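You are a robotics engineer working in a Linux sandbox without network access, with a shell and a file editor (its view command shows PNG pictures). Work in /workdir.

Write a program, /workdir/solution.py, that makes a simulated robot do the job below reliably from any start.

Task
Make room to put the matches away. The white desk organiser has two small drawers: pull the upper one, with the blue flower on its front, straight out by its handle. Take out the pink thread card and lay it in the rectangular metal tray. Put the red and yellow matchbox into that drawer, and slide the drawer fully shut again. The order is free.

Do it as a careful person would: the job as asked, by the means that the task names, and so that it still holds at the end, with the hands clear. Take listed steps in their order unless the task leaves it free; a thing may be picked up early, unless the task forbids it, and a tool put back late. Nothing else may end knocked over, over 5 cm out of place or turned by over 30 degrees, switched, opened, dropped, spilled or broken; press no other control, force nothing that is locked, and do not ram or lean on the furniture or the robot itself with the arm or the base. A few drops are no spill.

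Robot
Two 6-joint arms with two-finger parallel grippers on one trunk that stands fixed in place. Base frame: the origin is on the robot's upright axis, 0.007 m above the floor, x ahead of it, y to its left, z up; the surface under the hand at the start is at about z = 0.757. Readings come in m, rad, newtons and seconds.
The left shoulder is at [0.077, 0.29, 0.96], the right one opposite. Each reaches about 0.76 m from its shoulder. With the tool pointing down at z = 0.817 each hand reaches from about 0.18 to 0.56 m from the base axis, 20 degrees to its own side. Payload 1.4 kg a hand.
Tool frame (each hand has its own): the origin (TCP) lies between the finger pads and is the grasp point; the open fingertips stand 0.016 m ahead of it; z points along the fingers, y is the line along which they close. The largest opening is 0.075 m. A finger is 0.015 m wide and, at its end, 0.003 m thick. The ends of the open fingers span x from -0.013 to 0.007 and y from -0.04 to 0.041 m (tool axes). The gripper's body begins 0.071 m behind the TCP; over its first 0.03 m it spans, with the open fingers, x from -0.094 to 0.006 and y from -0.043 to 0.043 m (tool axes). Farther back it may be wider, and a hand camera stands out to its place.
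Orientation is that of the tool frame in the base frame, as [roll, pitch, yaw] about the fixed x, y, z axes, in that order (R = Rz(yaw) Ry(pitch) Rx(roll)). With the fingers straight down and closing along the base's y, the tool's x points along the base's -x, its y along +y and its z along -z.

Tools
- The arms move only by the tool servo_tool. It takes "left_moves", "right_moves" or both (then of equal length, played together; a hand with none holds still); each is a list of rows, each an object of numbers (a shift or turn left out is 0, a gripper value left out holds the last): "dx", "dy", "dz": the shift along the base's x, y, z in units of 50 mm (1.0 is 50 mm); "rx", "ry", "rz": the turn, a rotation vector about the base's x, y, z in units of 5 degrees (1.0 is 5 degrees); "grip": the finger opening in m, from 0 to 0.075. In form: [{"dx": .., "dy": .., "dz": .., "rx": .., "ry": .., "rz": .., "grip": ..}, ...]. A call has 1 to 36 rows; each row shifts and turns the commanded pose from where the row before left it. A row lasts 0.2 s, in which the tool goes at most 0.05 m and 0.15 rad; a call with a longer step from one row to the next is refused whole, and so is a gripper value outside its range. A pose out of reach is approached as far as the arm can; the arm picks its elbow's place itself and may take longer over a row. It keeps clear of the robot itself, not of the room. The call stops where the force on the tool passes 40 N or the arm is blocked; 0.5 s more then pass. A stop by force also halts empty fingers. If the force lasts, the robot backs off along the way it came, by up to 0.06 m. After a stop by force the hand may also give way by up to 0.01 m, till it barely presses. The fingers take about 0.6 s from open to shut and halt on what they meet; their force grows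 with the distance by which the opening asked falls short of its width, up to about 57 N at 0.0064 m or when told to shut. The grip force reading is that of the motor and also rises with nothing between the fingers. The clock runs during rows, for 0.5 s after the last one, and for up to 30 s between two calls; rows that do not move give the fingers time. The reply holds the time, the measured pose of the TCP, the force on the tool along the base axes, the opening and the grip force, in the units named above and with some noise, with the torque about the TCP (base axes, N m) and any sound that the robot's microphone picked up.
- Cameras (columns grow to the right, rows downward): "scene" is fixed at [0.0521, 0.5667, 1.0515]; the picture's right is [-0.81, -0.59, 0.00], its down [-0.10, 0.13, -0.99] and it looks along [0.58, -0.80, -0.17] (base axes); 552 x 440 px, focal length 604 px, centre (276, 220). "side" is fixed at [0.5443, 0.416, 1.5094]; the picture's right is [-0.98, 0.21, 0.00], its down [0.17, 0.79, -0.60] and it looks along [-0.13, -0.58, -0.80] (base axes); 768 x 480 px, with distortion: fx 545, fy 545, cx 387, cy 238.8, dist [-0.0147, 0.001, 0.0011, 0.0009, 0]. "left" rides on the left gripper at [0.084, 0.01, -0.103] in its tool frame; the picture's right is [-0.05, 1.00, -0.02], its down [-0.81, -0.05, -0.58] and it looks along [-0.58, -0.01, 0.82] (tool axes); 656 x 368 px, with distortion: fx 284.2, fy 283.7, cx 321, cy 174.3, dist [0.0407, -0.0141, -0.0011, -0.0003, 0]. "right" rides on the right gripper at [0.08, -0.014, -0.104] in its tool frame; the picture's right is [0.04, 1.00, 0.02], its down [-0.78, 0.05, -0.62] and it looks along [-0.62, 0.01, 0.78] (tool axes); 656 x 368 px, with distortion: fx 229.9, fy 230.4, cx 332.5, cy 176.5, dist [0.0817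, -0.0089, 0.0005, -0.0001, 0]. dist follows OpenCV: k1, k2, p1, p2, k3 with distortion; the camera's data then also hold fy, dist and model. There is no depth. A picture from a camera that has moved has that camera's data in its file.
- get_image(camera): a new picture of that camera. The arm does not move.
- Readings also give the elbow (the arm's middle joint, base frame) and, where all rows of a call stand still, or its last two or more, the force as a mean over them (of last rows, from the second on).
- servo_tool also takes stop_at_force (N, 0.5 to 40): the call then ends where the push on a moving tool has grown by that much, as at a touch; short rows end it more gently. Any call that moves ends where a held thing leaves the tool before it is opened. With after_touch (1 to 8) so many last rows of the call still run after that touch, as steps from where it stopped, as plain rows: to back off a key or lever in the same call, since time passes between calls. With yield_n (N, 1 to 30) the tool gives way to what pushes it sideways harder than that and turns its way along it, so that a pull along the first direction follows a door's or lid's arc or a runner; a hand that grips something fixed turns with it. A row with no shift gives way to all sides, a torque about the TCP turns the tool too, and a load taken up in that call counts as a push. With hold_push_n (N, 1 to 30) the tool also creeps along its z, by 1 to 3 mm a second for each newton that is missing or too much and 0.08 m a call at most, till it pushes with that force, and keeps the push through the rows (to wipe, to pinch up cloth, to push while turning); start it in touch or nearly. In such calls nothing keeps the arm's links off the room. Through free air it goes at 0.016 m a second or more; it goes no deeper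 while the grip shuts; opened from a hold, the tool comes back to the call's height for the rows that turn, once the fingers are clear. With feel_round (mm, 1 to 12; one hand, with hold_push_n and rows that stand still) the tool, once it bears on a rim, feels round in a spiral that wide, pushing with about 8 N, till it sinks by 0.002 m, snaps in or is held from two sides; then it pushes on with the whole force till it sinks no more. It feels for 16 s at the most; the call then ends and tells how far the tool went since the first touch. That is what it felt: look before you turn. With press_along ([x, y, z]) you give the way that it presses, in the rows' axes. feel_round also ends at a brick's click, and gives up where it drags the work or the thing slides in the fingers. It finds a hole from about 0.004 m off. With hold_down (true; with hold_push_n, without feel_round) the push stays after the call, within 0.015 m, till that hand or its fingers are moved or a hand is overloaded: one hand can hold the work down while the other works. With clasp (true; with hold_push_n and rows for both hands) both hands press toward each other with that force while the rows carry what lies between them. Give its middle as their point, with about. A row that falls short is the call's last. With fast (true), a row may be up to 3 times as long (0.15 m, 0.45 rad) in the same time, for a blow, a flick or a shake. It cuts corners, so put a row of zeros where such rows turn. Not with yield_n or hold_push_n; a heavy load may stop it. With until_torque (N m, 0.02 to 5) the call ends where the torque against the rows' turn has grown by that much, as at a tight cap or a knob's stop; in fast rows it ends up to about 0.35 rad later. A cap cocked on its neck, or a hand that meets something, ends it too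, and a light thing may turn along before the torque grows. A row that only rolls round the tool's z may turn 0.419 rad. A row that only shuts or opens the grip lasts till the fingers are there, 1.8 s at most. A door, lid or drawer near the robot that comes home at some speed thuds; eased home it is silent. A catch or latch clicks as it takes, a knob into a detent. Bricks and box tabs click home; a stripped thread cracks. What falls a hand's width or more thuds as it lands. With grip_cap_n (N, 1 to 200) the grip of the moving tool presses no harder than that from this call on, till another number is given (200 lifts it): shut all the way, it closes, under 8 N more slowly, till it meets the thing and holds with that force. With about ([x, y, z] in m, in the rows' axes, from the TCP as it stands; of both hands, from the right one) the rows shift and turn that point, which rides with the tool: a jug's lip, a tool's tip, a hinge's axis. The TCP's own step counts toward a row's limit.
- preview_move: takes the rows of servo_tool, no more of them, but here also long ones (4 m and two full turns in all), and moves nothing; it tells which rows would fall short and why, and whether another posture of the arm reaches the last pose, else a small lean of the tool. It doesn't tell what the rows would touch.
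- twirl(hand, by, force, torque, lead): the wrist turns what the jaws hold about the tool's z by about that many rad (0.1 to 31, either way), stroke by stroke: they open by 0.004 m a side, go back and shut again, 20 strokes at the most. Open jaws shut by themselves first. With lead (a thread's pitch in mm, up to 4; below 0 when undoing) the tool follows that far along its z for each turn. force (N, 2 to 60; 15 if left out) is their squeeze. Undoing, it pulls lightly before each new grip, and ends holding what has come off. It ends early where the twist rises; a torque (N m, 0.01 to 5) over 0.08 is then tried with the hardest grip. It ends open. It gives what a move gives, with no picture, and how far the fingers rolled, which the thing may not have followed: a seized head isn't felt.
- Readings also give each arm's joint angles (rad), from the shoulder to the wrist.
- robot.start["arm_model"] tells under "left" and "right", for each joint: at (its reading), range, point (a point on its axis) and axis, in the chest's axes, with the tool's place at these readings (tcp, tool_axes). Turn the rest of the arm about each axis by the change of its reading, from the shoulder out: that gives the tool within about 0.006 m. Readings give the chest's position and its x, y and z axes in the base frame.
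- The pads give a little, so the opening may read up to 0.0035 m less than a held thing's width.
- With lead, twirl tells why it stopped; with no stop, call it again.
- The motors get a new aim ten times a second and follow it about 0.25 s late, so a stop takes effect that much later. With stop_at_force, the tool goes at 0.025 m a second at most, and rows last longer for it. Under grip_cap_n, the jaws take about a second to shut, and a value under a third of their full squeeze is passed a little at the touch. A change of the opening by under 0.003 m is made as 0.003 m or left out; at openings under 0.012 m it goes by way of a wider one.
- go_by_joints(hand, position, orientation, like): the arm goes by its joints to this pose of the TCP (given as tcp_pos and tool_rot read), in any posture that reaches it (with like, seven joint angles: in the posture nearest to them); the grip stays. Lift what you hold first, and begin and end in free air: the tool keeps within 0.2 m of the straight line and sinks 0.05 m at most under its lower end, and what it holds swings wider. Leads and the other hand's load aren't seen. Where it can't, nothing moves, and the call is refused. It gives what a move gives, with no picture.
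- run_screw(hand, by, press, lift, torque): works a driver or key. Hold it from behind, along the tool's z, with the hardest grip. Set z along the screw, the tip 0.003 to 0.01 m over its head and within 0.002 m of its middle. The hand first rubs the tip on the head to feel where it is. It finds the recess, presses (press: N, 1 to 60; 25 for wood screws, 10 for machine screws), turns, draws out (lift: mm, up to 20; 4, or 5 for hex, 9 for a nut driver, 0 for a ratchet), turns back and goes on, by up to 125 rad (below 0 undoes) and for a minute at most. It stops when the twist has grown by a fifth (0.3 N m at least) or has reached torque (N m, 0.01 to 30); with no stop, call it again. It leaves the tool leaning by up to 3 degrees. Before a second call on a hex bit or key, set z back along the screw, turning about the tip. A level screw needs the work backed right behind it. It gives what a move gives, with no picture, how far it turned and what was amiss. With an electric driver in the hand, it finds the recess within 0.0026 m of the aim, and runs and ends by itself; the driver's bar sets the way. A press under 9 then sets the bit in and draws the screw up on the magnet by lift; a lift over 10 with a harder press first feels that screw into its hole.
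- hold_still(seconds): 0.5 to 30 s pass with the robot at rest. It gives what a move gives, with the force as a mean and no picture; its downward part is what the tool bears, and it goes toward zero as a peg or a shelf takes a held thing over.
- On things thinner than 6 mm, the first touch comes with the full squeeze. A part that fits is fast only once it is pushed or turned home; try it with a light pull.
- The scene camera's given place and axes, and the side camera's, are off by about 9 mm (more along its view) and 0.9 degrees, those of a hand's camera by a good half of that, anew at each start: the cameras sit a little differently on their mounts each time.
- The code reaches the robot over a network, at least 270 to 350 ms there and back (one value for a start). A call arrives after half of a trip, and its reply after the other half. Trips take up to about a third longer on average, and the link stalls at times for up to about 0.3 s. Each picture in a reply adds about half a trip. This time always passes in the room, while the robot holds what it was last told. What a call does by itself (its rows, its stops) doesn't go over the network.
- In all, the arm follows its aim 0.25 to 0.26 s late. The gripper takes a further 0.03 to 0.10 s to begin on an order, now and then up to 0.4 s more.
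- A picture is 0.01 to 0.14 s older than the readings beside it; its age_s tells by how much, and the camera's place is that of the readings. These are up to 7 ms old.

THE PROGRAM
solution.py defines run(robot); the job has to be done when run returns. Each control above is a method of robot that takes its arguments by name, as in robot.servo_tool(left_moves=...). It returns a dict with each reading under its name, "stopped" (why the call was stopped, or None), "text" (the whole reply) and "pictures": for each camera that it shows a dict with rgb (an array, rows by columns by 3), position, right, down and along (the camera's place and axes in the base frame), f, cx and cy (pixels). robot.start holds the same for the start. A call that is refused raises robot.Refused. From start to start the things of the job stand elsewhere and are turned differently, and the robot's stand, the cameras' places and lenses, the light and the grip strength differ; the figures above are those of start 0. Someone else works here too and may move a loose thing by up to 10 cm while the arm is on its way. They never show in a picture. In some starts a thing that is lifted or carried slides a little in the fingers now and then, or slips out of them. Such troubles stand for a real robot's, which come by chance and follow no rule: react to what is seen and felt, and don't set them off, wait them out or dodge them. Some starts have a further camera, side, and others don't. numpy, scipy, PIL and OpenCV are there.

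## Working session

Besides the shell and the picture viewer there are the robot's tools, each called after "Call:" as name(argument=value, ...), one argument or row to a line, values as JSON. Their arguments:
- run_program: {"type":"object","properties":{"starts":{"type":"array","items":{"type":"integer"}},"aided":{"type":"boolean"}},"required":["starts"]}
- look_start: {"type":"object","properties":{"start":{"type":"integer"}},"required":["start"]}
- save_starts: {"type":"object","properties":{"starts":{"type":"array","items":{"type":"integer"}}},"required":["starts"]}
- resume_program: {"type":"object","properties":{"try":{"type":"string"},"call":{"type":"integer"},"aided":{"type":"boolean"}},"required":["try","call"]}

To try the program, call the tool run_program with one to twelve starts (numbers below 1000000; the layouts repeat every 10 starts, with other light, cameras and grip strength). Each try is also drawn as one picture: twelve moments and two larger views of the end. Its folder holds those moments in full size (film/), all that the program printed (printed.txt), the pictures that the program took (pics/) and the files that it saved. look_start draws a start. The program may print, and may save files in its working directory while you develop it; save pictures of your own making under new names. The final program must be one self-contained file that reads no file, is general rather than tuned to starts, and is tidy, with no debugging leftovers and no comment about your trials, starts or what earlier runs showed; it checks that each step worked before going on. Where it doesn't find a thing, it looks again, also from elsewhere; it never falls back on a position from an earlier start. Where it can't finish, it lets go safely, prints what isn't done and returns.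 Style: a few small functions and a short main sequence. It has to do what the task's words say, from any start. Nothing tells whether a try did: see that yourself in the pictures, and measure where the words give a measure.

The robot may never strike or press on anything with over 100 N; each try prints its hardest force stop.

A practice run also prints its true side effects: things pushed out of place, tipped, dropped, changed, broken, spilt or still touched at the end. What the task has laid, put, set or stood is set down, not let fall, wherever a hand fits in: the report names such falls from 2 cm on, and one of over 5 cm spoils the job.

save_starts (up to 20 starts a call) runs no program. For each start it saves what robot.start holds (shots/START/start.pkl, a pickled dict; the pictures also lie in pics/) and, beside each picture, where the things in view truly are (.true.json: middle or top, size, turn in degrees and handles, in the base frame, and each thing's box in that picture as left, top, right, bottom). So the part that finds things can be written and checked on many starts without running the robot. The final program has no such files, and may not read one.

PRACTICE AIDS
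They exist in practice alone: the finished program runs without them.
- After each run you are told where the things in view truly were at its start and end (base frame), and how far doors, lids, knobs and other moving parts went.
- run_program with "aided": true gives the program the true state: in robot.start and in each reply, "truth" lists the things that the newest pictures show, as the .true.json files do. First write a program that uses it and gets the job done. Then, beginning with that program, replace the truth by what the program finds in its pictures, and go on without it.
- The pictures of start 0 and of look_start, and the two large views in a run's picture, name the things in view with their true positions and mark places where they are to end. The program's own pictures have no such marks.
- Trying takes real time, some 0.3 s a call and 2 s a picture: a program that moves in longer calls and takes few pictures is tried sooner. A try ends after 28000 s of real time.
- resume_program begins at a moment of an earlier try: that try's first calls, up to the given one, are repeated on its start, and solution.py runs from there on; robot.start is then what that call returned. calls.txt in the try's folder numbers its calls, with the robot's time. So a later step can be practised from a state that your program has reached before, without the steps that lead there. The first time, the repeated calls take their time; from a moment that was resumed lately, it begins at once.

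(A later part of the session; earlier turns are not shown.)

View /workdir/v/a.png

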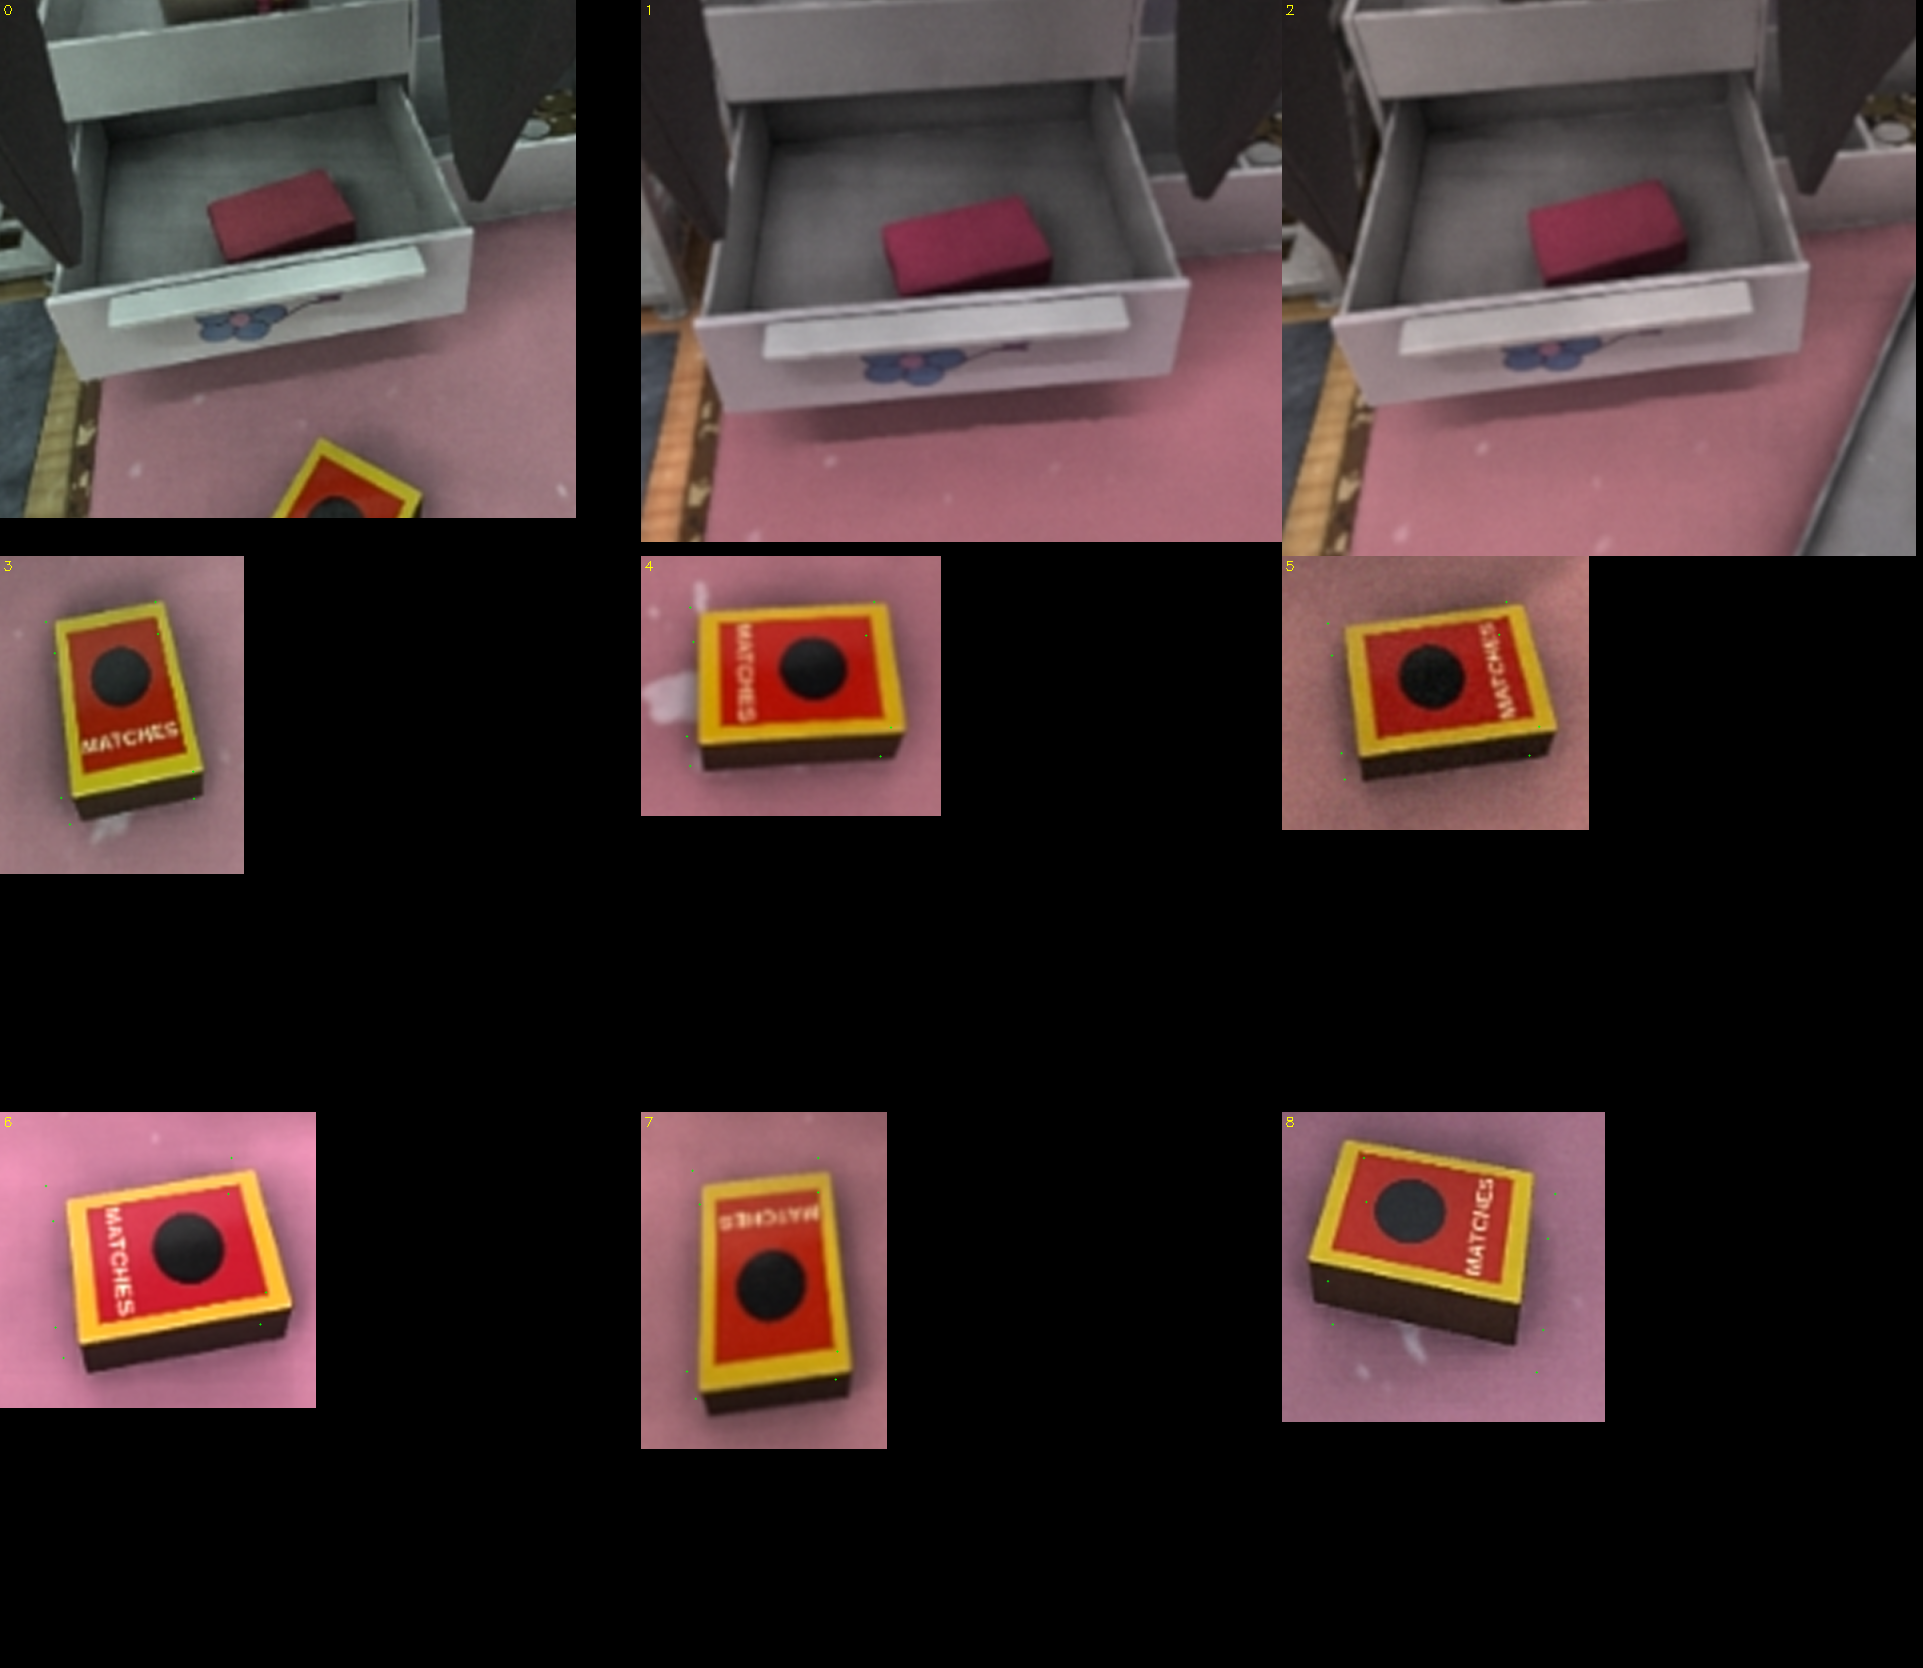

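```bash
cd /workdir && ls && cat src/a_core.py
```

```text
devlib.py
e1.py
e2.py
fit1.pkl
fit1.py
kin.py
lay.pkl
m1.py
m2.py
m3.py
m4.py
m5.py
m6.py
m7.py
mk.sh
mont.py
off.py
pics
runs
shots
solution.py
src
start0
t1.py
t2.py
t3.py
t4.py
t5.py
t6.py
t7.py
t8.py
t9.py
v
vis.py
"""Swap the thread card in the organiser's upper drawer for the matchbox.

The left arm does all the work, guided by its own camera. The organiser's front serves as the
calibration target for the wrist's offsets, and the fingertips for the camera's mount.
Lengths are in metres and angles in degrees; poses are 4 x 4 matrices in the base frame.
"""
from itertools import product

import cv2
import numpy as np
from numpy.linalg import inv, norm
from scipy import ndimage
from scipy.optimize import least_squares
from scipy.spatial.transform import Rotation

FINGERTIPS = np.array([[0.0055, -0.0395, 0.015], [0.0055, 0.0395, 0.015]])  # tool frame, fully open
WIDE_OPEN = 0.075


class Failure(Exception):
    """A step of the job could not be done."""


# ---------------------------------------------------------------- geometry

def frame(position=(0, 0, 0), rotvec=(0, 0, 0)):
    pose = np.eye(4)
    pose[:3, :3] = cv2.Rodrigues(np.array(rotvec, float))[0]
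    pose[:3, 3] = position
    return pose


def upright(position, yaw):
    return frame(position, (0, 0, np.radians(yaw)))


def hand_pose(position, yaw, tilt, roll=0):
    """Fingers tilted from straight down toward the heading yaw, then rolled about themselves."""
    return upright(position, yaw) @ frame(rotvec=(0, np.radians(180 - tilt), 0)) @ upright((0, 0, 0), roll)


def apply(pose, points):
    return np.asarray(points, float) @ pose[:3, :3].T + pose[:3, 3]


def between(a, b):
    """The shift and the rotation vector (base axes) that lead from pose a to pose b."""
    return np.r_[b[:3, 3] - a[:3, 3], Rotation.from_matrix(b[:3, :3] @ a[:3, :3].T).as_rotvec()]


def displaced(pose, step):
    moved = frame(rotvec=step[3:]) @ pose
    moved[:3, 3] = pose[:3, 3] + step[:3]
    return moved


def heading(vector):
    return np.degrees(np.arctan2(vector[1], vector[0]))


def edges(*lines, spacing=0.005):
    """Points along line segments given in millimetres, each with its direction (n x 2 x 3)."""
    points = []
    for a, b in np.array(lines, float) / 1000:
        count = max(3, int(norm(b - a) / spacing))
        points += [(a + (k + 0.5) / count * (b - a), (b - a) / norm(b - a)) for k in range(count)]
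    return np.array(points)


# ---------------------------------------------------------------- the arm

class Arm:
    """One arm, moved in corrected coordinates: its readings plus the calibrated joint offsets."""
    JOINTS = [0, 1, 3, 4, 5, 6]
    STIFFNESS = np.array([80, 80, 80, 14, 14, 14])  # N m / rad

    def __init__(self, robot, side):
        self.robot, self.side, self.reading = robot, side, robot.start
        model, chest = robot.start["arm_model"][side], robot.start["chest position"]
        self.home, self.limits, self.axes, points = (
            np.array(model[key], float)[self.JOINTS] for key in ("at", "range", "axis", "point"))
        self.points = points + chest
        self.home_tool = frame(np.add(model["tcp"], chest),
                               Rotation.from_matrix(np.transpose(model["tool_axes"])).as_rotvec())
        self.offsets = np.zeros(6)
        self.mount_error = np.eye(4)
        self.aim = self.read_pose()

    def read(self, name):
        return np.array(self.reading[f"{self.side}_{name}"], float)

    def read_pose(self):
        return frame(self.read("tcp_pos"), Rotation.from_euler("xyz", self.read("tool_rot")).as_rotvec())

    def joints(self):
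        return self.read("joint angles")[self.JOINTS]

    def forward(self, joints):
        pose = np.eye(4)
        for point, axis, turn in zip(self.points, self.axes, joints - self.home):
            pose = pose @ frame(point, axis * turn) @ frame(-point)
        return pose @ self.home_tool

    def corrected(self, read_pose, joints):
        return read_pose @ inv(self.forward(joints)) @ self.forward(joints + self.offsets)

    def pose(self):
        return self.corrected(self.read_pose(), self.joints())

    def solve(self, pose, margin=0.0):
        """The joint readings that bring the tool nearest to pose, and by how much they miss it."""
        low, high = self.limits[:, 0] + margin, self.limits[:, 1] - margin
        fit = least_squares(lambda q: between(self.forward(q + self.offsets), pose) * [1, 1, 1, 0.2, 0.2, 0.2],
                            np.clip(self.joints(), low + 1e-3, high - 1e-3), bounds=(low, high), xtol=1e-4)
        return fit.x, norm(fit.fun)

    def reaches(self, *poses):
        return all(self.solve(pose, margin=0.06)[1] < 0.0005 for pose in poses)

    def send(self, steps, grip=None, **options):
        """Shift the commanded pose row by row; tell whether all rows were played."""
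        rows = [dict(zip(("dx", "dy", "dz", "rx", "ry", "rz"),
                         np.r_[step[:3] / 0.05, np.degrees(step[3:]) / 5].tolist())) for step in steps]
        if grip is not None:
            rows[0]["grip"] = float(np.clip(grip, 0, WIDE_OPEN))
        for first in range(0, len(rows), 36):
            self.reading = self.robot.servo_tool(**{f"{self.side}_moves": rows[first:first + 36]}, **options)
            if self.reading["stopped"] or "out of reach" in self.reading["text"]:
                self.aim = self.read_pose()
                return False
        for step in steps:
            self.aim = displaced(self.aim, step)
        return True

    def move(self, *poses, speed=0.15, **options):
        """Go through the poses along straight lines."""
        steps, last = [], self.aim
        for pose in poses:
            joints = self.solve(pose)[0]
            target = pose @ inv(self.forward(joints + self.offsets)) @ self.forward(joints)
            way = between(last, target)
            count = int(max(norm(way[:3]) / (0.2 * speed), norm(way[3:]) / 0.12)) + 1
            steps += [way / count] * count
            last = target
        return self.send(steps, **options)

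    def trim(self, pose, tolerance=0.0012):
        """Work off the error that the joints' friction leaves at the end of a move."""
        for _ in range(6):
            error = between(self.pose(), pose)
            if norm(error[:3]) < tolerance or norm(error[:3]) > 0.03 or norm(error[3:]) > 0.14:
                break
            self.send([0.8 * error])
        return norm(between(self.pose(), pose)[:3]) < 0.004

    def press_down(self, force):
        """Bear on what the tool touches, by aiming as far past it as the soft joints will give."""
        joints = self.joints()
        here = self.forward(joints)
        levers = np.array([between(here, self.forward(joints + step))[2] for step in 1e-4 * np.eye(6)]) / 1e-4
        return self.send([between(self.aim, self.forward(joints - force * levers / self.STIFFNESS)) / 12] * 12)

    def look(self):
        return View(self, self.robot.get_image(camera=self.side)["pictures"][self.side])


# ---------------------------------------------------------------- pictures

class View:
    """A picture from the hand's camera, with the arm's readings at that moment."""

    def __init__(self, arm, picture):
        self.arm, self.read_pose, self.joints = arm, arm.read_pose(), arm.joints()
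        self.rgb = cv2.GaussianBlur(np.asarray(picture["rgb"], np.float32), (0, 0), 0.7)
        self.lens = np.array([[picture["f"], 0, picture["cx"]],
                              [0, picture.get("fy", picture["f"]), picture["cy"]], [0, 0, 1]])
        self.distortion = np.array(picture.get("dist", np.zeros(5)), float)
        axes = Rotation.from_matrix(np.transpose([picture["right"], picture["down"], picture["along"]]))
        self.mount = inv(self.read_pose) @ frame(picture["position"], axes.as_rotvec())
        self.place_camera()

    def place_camera(self):
        self.tool = self.arm.corrected(self.read_pose, self.joints)
        self.camera = self.tool @ self.mount @ self.arm.mount_error

    def project(self, pose, points):
        """The pixels at which points, given in the frame pose, appear."""
        x, y, z = np.moveaxis(apply(inv(self.camera) @ pose, points), -1, 0)
        x, y = np.clip(x / np.maximum(z, 1e-3), -2, 2), np.clip(y / np.maximum(z, 1e-3), -1.5, 1.5)
        k1, k2, p1, p2, k3 = self.distortion
        r = x * x + y * y
        gain = 1 + r * (k1 + r * (k2 + r * k3))
        bent = np.stack([x * gain + 2 * p1 * x * y + p2 * (r + 2 * x * x),
                         y * gain + p1 * (r + 2 * y * y) + 2 * p2 * x * y], -1)
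        return bent * np.diag(self.lens)[:2] + self.lens[:2, 2]

    def on_level(self, pixels, height):
        """Where the rays through these pixels meet the level plane at that height (n x 3)."""
        flat = cv2.undistortPoints(np.array(pixels, float).reshape(-1, 1, 2), self.lens, self.distortion)[:, 0]
        rays = np.c_[flat, np.ones(len(flat))] @ self.camera[:3, :3].T
        return self.camera[:3, 3] + rays * (height - self.camera[2, 3]) / np.minimum(rays[:, 2:], -1e-3)

    def thin_lines(self):
        """How much each pixel is part of a thin dark line, and of a thin bright one."""
        grey, window = self.rgb.mean(2), np.ones((7, 7), np.uint8)
        closed, opened = (cv2.morphologyEx(grey, op, window) for op in (cv2.MORPH_CLOSE, cv2.MORPH_OPEN))
        return (closed - grey) / (closed + 20), (grey - opened) / (grey + 20)


def sample(image, pixels):
    return ndimage.map_coordinates(image, [pixels[..., 1], pixels[..., 0]], order=1)


def blobs(mask, least):
    """The connected patches of a mask that have at least that many pixels, largest first."""
    count, labels, stats, _ = cv2.connectedComponentsWithStats(mask.astype(np.uint8))
    return [labels == k for k in sorted(range(1, count), key=lambda k: -stats[k, 4]) if stats[k, 4] >= least]


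def match_edges(view, pose, model, strength, reach):
    """For each point of the model's edges, the strongest line within reach pixels across it."""
    points = model[:, 0]
    pixels = view.project(pose, points)
    along = view.project(pose, points + 1e-3 * model[:, 1]) - pixels
    across = along[:, ::-1] * [1, -1] / (norm(along, axis=1, keepdims=True) + 1e-9)
    shifts = np.arange(-reach, reach + 0.01, 0.25)
    profile = ndimage.gaussian_filter1d(sample(strength, pixels[:, None] + shifts[:, None] * across[:, None]), 3)
    peak = (profile * np.exp(-0.15 * (shifts / reach) ** 2)).argmax(1)
    found = (profile.max(1) > 1) & (peak > 0) & (peak < len(shifts) - 1)
    return points[found], (pixels + shifts[peak, None] * across)[found], across[found]


def edge_errors(view, pose, matches):
    points, pixels, across = matches
    return ((view.project(pose, points) - pixels) * across).sum(1)


def fit_edges(view, pose, layers, reaches):
    """Move the pose till the edges of each (model, strength) layer lie on the picture's lines."""
    for reach in reaches:
        matches = [np.vstack(part) for part in zip(*(match_edges(view, pose, *layer, reach) for layer in layers))]
        fit = least_squares(lambda x: np.r_[edge_errors(view, pose @ frame(x[:3], x[3:]), matches),
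                                            20 * x[:3], 5 * x[3:]],
                            np.zeros(6), loss="cauchy", f_scale=reach / 5, x_scale=[0.01] * 3 + [0.05] * 3)
        pose = pose @ frame(fit.x[:3], fit.x[3:])
    share = (abs(edge_errors(view, pose, matches)) < 0.7).sum() / sum(len(model) for model, _ in layers)
    return share, pose, matches


def find_fingertips(views):
    """The pixels of both fingertips: the ends of what stays dark in all the views."""
    brightest, tips = np.max([view.rgb.max(2) for view in views], 0), []
    ahead, aside = np.mgrid[-40:40:0.25, -40:40:0.25]
    for tip in FINGERTIPS:
        end, root = views[0].project(views[0].tool, [tip, tip - [0.01, 0, 0.026]])
        way = (end - root) / norm(end - root)
        pixels = end + ahead[..., None] * way + aside[..., None] * way[::-1] * [1, -1]
        patch = sample(brightest, pixels)
        dark, light = np.percentile(patch, [3, 70])
        labels = ndimage.label(patch < dark + 0.4 * (light - dark))[0]
        finger = labels == np.bincount(labels[0], minlength=2)[1:].argmax() + 1
        tips.append(pixels[finger & (ahead > ahead[finger].max() - 1.5)].mean(0))
    return np.array(tips)


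# ---------------------------------------------------------------- the organiser
# Its frame: the origin at the foot of the drawers' front, x into it, y to the left, z up.

GAPS = edges(((0, 61.5, 4), (0, 61.5, 85)), ((0, -61.5, 4), (0, -61.5, 85)),
             *(((0, 60, z), (0, -60, z)) for z in (2.5, 43.3, 86)))
RIMS = edges(((0.6, 62, 117.7), (0.6, -62, 117.7)), ((1.5, -68, 40.6), (1.5, -228, 40.6)),
             ((60, -80, 61.8), (60, -226, 61.8)), ((3.4, -232, 43.7), (116, -232, 82.2)),
             *(((5, y, 118), (115, y, 118)) for y in (-63.7, 63.7)),
             *(((6, y, 39.4), (50, y, 39.4)) for y in (-112.2, -164.6)), spacing=0.008)
FLOWER = np.array([0, 0.0095, 0.063])
ROUGH_TABLE_HEIGHT = 0.76


def blue_spots(view):
    red, green, blue = np.moveaxis(np.log(cv2.GaussianBlur(view.rgb, (0, 0), 0.7) + 8), -1, 0)
    bluer = cv2.morphologyEx(blue - red, cv2.MORPH_TOPHAT, np.ones((61, 61), np.uint8))
    mask = (bluer > 0.3) & (blue - green > np.median(blue - green) + 0.08) & (blue > np.log(60))
    mask = cv2.morphologyEx(mask.astype(np.uint8), cv2.MORPH_CLOSE, np.ones((5, 5), np.uint8))
    return [np.argwhere(blob).mean(0)[::-1] for blob in blobs(mask, 25)[:12]]


def spot_organiser(view, expected=None):
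    """Fit the organiser's edges round each blue spot; give the best (pose, matches), or None."""
    dark, bright = view.thin_lines()
    layers = [(GAPS, dark / 0.08), (RIMS, bright / 0.05)]
    blurred = [(model, cv2.GaussianBlur(np.minimum(strength, 3), (0, 0), 1.5)) for model, strength in layers]
    eye, best = view.camera[:3, 3], (0.55, None, None)
    for spot in blue_spots(view):
        ray = view.on_level(spot, ROUGH_TABLE_HEIGHT + FLOWER[2])[0] - eye
        yaws, scales = (-20, -10, 0, 10, 20), np.geomspace(0.72, 1.4, 28)
        if expected is not None:
            toward = apply(expected, FLOWER) - eye
            ray *= norm(toward) / norm(ray)
            yaws, scales = [heading(expected[:, 0])], np.geomspace(0.88, 1.14, 14)
            if norm(ray - toward) > 0.25 * norm(toward):
                continue
        guesses = [frame(eye + scale * ray, np.radians(roll) * ray / norm(ray)) @ upright((0, 0, 0), yaw)
                   @ frame(-FLOWER) for scale, yaw, roll in product(scales, yaws, range(-8, 9, 2))]
        guesses.sort(key=lambda pose: -sum(sample(strength, view.project(pose, model[:, 0])).sum()
                                           for model, strength in blurred))
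        for guess in guesses[:4]:
            fit = fit_edges(view, guess, layers, (5, 4, 3, 2, 2))
            if fit[0] > best[0] and fit[1][2, 2] > 0.975 and abs(fit[1][2, 3] - ROUGH_TABLE_HEIGHT) < 0.07:
                best = fit
    return best if best[1] is not None else None


def calibrate(arm, sightings, tips, organiser):
    """Find the joint offsets, camera mount and upright organiser that explain all sightings."""
    spread = np.r_[[0.004] * 3, [0.04] * 3, [0.006] * 3, [0.008] * 3]

    def errors(x):
        arm.offsets, arm.mount_error = x[:6], frame(x[6:9], x[9:12])
        parts = [0.5 * x[:12] / spread]
        for view, matches in sightings:
            view.place_camera()
            parts.append(0.3 * edge_errors(view, upright(x[12:15], x[15]), matches))
        return np.concatenate(parts + [(view.project(view.tool, FINGERTIPS) - tips).ravel()])

    start = np.r_[np.zeros(12), organiser[:3, 3], heading(organiser[:, 0])]
    x = least_squares(errors, start, loss="soft_l1", x_scale=np.r_[spread, 0.01, 0.01, 0.01, 1]).x
    errors(x)
    return upright(x[12:15], x[15])
```

```bash
cd /workdir && cat src/x_job.py src/z_dev.py off.py mk.sh mont.py; ls runs shots | head -80
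```

```text
TIP = frame((-0.0055, 0, -0.015))
def near(base, position, yaw, tilt, roll=0):
    return base @ hand_pose(position, yaw, tilt, roll)


def survey(arm):
    for position, yaw in (((0.40, 0.17, 0.94), 0), ((0.40, 0.05, 0.94), -15), ((0.40, 0.30, 0.94), 5), ((0.33, 0.17, 0.94), 0)):
        arm.move(hand_pose(position, yaw, 35), grip=WIDE_OPEN)
        fit = spot_organiser(arm.look())
        if fit:
            return upright(fit[1][:3, 3], heading(fit[1][:, 0]))
    raise Failure("no organiser")

def study(arm, organiser, first, specs):
    views = []
    for spec in specs:
        arm.move(near(organiser, *spec))
        views.append(arm.look())
    tips = find_fingertips([first] + views)
    sightings = []
    for view in views:
        view.place_camera()
        fit = spot_organiser(view, organiser)
        say('fit', fit and fit[0])
        if fit:
            good = abs(edge_errors(view, fit[1], fit[2])) < 1
            sightings.append((view, [part[good] for part in fit[2]]))
            organiser = calibrate(arm, sightings, tips, organiser)
    return organiser


def run(robot):
    right, arm = Arm(robot, "right"), Arm(robot, "left")
    v0, v1 = arm.look(), right.look()
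    right.move(hand_pose((0.22, -0.45, 1.0), 0, 0))
    O = study(arm, survey(arm), v0, (((-0.11, 0, 0.16), 0, 35), ((-0.11, 0.01, 0.115), -5, 38), ((-0.11, 0, 0.14), 0, 55, 45), ((-0.10, -0.01, 0.115), 5, 70, 90)))
    for yaw, tilt in ((20, 80), (28, 80), (28, 74), (28, 68)):
        at = lambda x: near(O, (x, -0.01, 0.082), yaw, tilt, 90) @ TIP
        if arm.reaches(at(0), at(-0.115)):
            break
    say('handle', yaw, tilt)
    arm.move(near(O, (-0.12, 0.12, 0.16), 10, 55, 45))
    Q = study(right, O, v1, (((-0.13, -0.20, 0.18), 35, 35), ((-0.08, -0.16, 0.16), 30, 42), ((-0.09, -0.15, 0.17), 20, 42, -30)))
    hold = lambda z: near(Q, (0.068, -0.212, 0.059 + z), 35, 62, -90) @ TIP
    say('reach', right.reaches(hold(0), hold(0.03)))
    right.move(frame((-0.07, -0.05, 0)) @ hold(0.07), hold(0.02), grip=0.0); right.trim(hold(0.015), 0.003); right.look()
    right.move(hold(-0.008),speed=0.03); say('   dev',_mm(hold(0),right.pose())); right.press_down(10); say('   dev',_mm(hold(0),right.pose())); right.look()
    arm.move(at(-0.08), at(-0.04), grip=0.03)
    arm.move(at(-0.02)); arm.trim(at(-0.02), 0.002)
    arm.move(at(-0.002), speed=0.03); arm.trim(at(-0.002)); arm.look()
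    arm.send([np.zeros(6)], grip=0, grip_cap_n=40)
    for n in (4,7,8):
        arm.send([between(at(0), at(-0.005))] * n); arm.look()
        right.reading=arm.reading; say('   right', (inv(Q)@right.pose())[:3,3]*1000, right.read('wrist_force'), TR['desk organiser']['centre'], TR['desk organiser']['yaw'])
    arm.send([np.zeros(6)], grip=0.03)
    arm.move(at(-0.115)); arm.look()
    right.move(hold(0), hold(0.03),speed=.07); right.move(frame((-0.06, -0.05, 0)) @ hold(0.06), hand_pose((0.30, -0.40, 0.98), 0, 20))
    arm.move(near(O, (-0.14, 0, 0.16), 10, 55, 45), grip=WIDE_OPEN); arm.look()
    arm.move(near(O, (-0.13, 0, 0.18), 0, 20)); arm.look()
    arm.move(near(O, (-0.11, 0, 0.16), 0, 10)); arm.look()
    arm.move(near(O, (-0.13, -0.05, 0.17), 0, 30)); arm.look()
    arm.move(hand_pose((0.36,0.10,0.96), -35, 10)); arm.look()
    arm.move(hand_pose((0.30,0.20,0.96), -20, 0)); arm.look()
    arm.move(hand_pose((0.32,0.0,0.96), -55, 10)); arm.look()


# ================= dev harness
import pickle, traceback, sys as _sys
np.set_printoptions(precision=4,suppress=True,linewidth=200)
LOG=[]; TR={}; STATE={}
def say(*a):
    with open('say.txt','a') as f: print(*a,file=f)
def _mm(a,b):
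    e=between(a,b); return np.r_[e[:3]*1000,np.degrees(e[3:])].round(1)
def _where():
    f=_sys._getframe(2); names=[]
    while f and f.f_code.co_name!='run':
        if not f.f_code.co_name.startswith(('_','<')) and f.f_code.co_name not in ('send','look'): names.append(f.f_code.co_name)
        f=f.f_back
    return '/'.join(names[::-1][-3:])
class _Rec:
    def __init__(s,robot):
        s.robot=robot; s.start=robot.start; s.Refused=robot.Refused; s.note('start',robot.start)
    def note(s,tag,r):
        r=dict(r); LOG.append((tag,r))
        for side in ('left','right'):
            a=STATE.get(side)
            if a is not None: r['calib'+side]=(a.offsets.copy(),a.mount_error.copy())
        r['org']=STATE.get('org'); r['rorg']=STATE.get('rorg')
        for t in r.get('truth',[]):
            if 'centre' in t: TR[t['name']]=t
    def __getattr__(s,name):
        def _call(**kw):
            r=getattr(s.robot,name)(**kw); tag=_where(); s.note(tag,r)
            if name=='get_image':
                STATE['n']=STATE.get('n',0)+1
                d=TR.get('upper organiser drawer',{})
                say(len(LOG)-1,'PIC',STATE['n'],tag,'drawer',d.get('now'))
            return r
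        return _call
_init,_send,_cal,_run=Arm.__init__,Arm.send,calibrate,run
def _i(s,robot,side): _init(s,robot,side); STATE[side]=s
def _s(s,steps,*a,**kw):
    ok=_send(s,steps,*a,**kw); O=STATE.get('org' if s.side=='left' else 'rorg'); p=s.pose(); r=s.reading
    extra=[l for l in r['text'].split('\n') if any(w in l.lower() for w in ('sound','heard','reach','left the','slid'))]
    say(len(LOG)-1,s.side[0].upper(),LOG[-1][0],'t%.0f'%r['clock'],'n',len(steps),'P',((p if O is None else inv(O)@p)[:3,3]*1000).round(1),'lag',_mm(s.read_pose(),s.aim)[:3],'F',s.read('wrist_force'),'g',s.read('grip_width'),s.read('grip_force'),r['stopped'] or '',*extra)
    return ok
def _c(arm,S,*a):
    O=_cal(arm,S,*a); STATE['org' if arm.side=='left' else 'rorg']=O
    say('CAL O',O[:3,3],round(heading(O[:,0]),1),'dq',np.degrees(arm.offsets).round(1),'mount',_mm(np.eye(4),arm.mount_error),[round(float(edge_errors(v,O,m).std()),2) for v,m in S])
    return O
Arm.__init__,Arm.send,calibrate=_i,_s,_c
def run(robot):
    try: _run(_Rec(robot))
    except Exception: say(traceback.format_exc()); print(traceback.format_exc()[-300:])
    finally: pickle.dump(LOG,open('log.pkl','wb'))
"offline helpers: rebuild Views from logs"
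import pickle,glob,sys,types,time
import numpy as np, cv2
from mont import mont
np.set_printoptions(precision=4,suppress=True,linewidth=200)
for f in sorted(glob.glob('src/[a-y]*.py')): exec(open(f).read())
def views(d,side='left'):
    L=pickle.load(open(d+'/log.pkl','rb')); rb=types.SimpleNamespace(start=L[0][1]); arm=Arm(rb,side); out=[]; tr={}
    for tag,r in L:
        for t in r.get('truth',[]):
            if 'centre' in t: tr.setdefault(t['name'],t)
    for tag,r in L:
        if 'left_tcp_pos' in r: arm.reading=r
        if 'calib'+side in r: arm.offsets,arm.mount_error=r['calib'+side]
        elif 'calib' in r and side=='left': arm.offsets,arm.mount_error=r['calib']
        for t in r.get('truth',[]):
            if 'centre' in t: tr[t['name']]=t
        if side in r.get('pictures',{}):
            v=View(arm,r['pictures'][side]); v.tag=tag; v.tr=dict(tr); v.raw=r['pictures'][side]['rgb']; v.org=r.get('org' if side=='left' else 'rorg'); v.reading=arm.reading; out.append(v)
    return arm,out
def orgT(tr):
    d=tr['upper organiser drawer']; a=np.array(d['axis']); yaw=np.degrees(np.arcsin(-a[1]))
    return upright(np.array(d['handles'][0])-a*(0.006+d['now'])-[0,0,0.082],yaw)
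def mm(a,b): 
    e=between(a,b); return np.r_[e[:3]*1000,np.degrees(e[3:])].round(1)
def bgr(v): return np.ascontiguousarray(v.raw[...,::-1])
def draw(v,items,s=1,im=None,flip=False):
    im=cv2.resize(bgr(v),None,fx=s,fy=s,interpolation=cv2.INTER_CUBIC) if im is None else im
    for k,(pose,P) in enumerate(items):
        for u in v.project(pose,P):
            if np.all(abs(u)<3000): cv2.circle(im,tuple(((u+.5)*s).astype(int).tolist()),1,[(0,255,0),(255,255,0),(0,0,255),(255,0,0)][k%4],-1)
    return im
def crop(v,items,s=3,pad=15,dots=True):
    im=draw(v,items if dots else [],s); u=np.vstack([v.project(p,P) for p,P in items])
    a=np.clip(u.min(0)-pad,0,None); b=u.max(0)+pad
    return im[int(a[1]*s):int(b[1]*s),int(a[0]*s):int(b[0]*s)][::-1,::-1]
def calib(arm,V,idx=(5,6,9,10),tipidx=slice(1,6)):
    tips=find_fingertips(V[tipidx]); O=spot_organiser(V[idx[0]])[1]; S=[]
    for i in idx:
        V[i].place_camera(); f=spot_organiser(V[i],O)
        if f:
            m=f[2]; ok=abs(edge_errors(V[i],f[1],m))<1; S.append((V[i],[a[ok] for a in m])); O=calibrate(arm,S,tips,O)
    for v in V: v.place_camera()
    return O
cat src/[a-z]_*.py > solution.py; python3 -c "import ast;ast.parse(open('solution.py').read())"
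import cv2,sys,numpy as np
def mont(files,out,cols=2,scale=1.0,labels=None):
    ims=[cv2.imread(f) if isinstance(f,str) else f for f in files]
    ims=[cv2.resize(i,None,fx=scale,fy=scale,interpolation=cv2.INTER_CUBIC if scale>1 else cv2.INTER_AREA) for i in ims]
    h=max(i.shape[0] for i in ims);w=max(i.shape[1] for i in ims)
    rows=(len(ims)+cols-1)//cols
    M=np.zeros((rows*h,cols*w,3),np.uint8)
    for k,i in enumerate(ims):
        i=i.copy()
        lab=labels[k] if labels else (files[k][-34:] if isinstance(files[k],str) else str(k))
        cv2.putText(i,lab,(3,14),0,0.45,(0,255,255),1)
        M[k//cols*h:k//cols*h+i.shape[0],k%cols*w:k%cols*w+i.shape[1]]=i
    cv2.imwrite(out,M)
if __name__=='__main__':
    mont(sys.argv[4:],sys.argv[1],int(sys.argv[2]),float(sys.argv[3]))
runs:
002_start0
003_start1
003_start10
003_start2
003_start3
003_start4
003_start5
003_start6
003_start7
003_start8
003_start9
004_start11
004_start12
004_start13
004_start15
004_start19
004_start20
005_start11
005_start12
006_start11
006_start12
007_start12
007_start13
007_start19
007_start20
008_start12
008_start19

shots:
0
1
10
11
12
13
14
15
16
17
18
19
2
3
4
5
6
7
8
9
```

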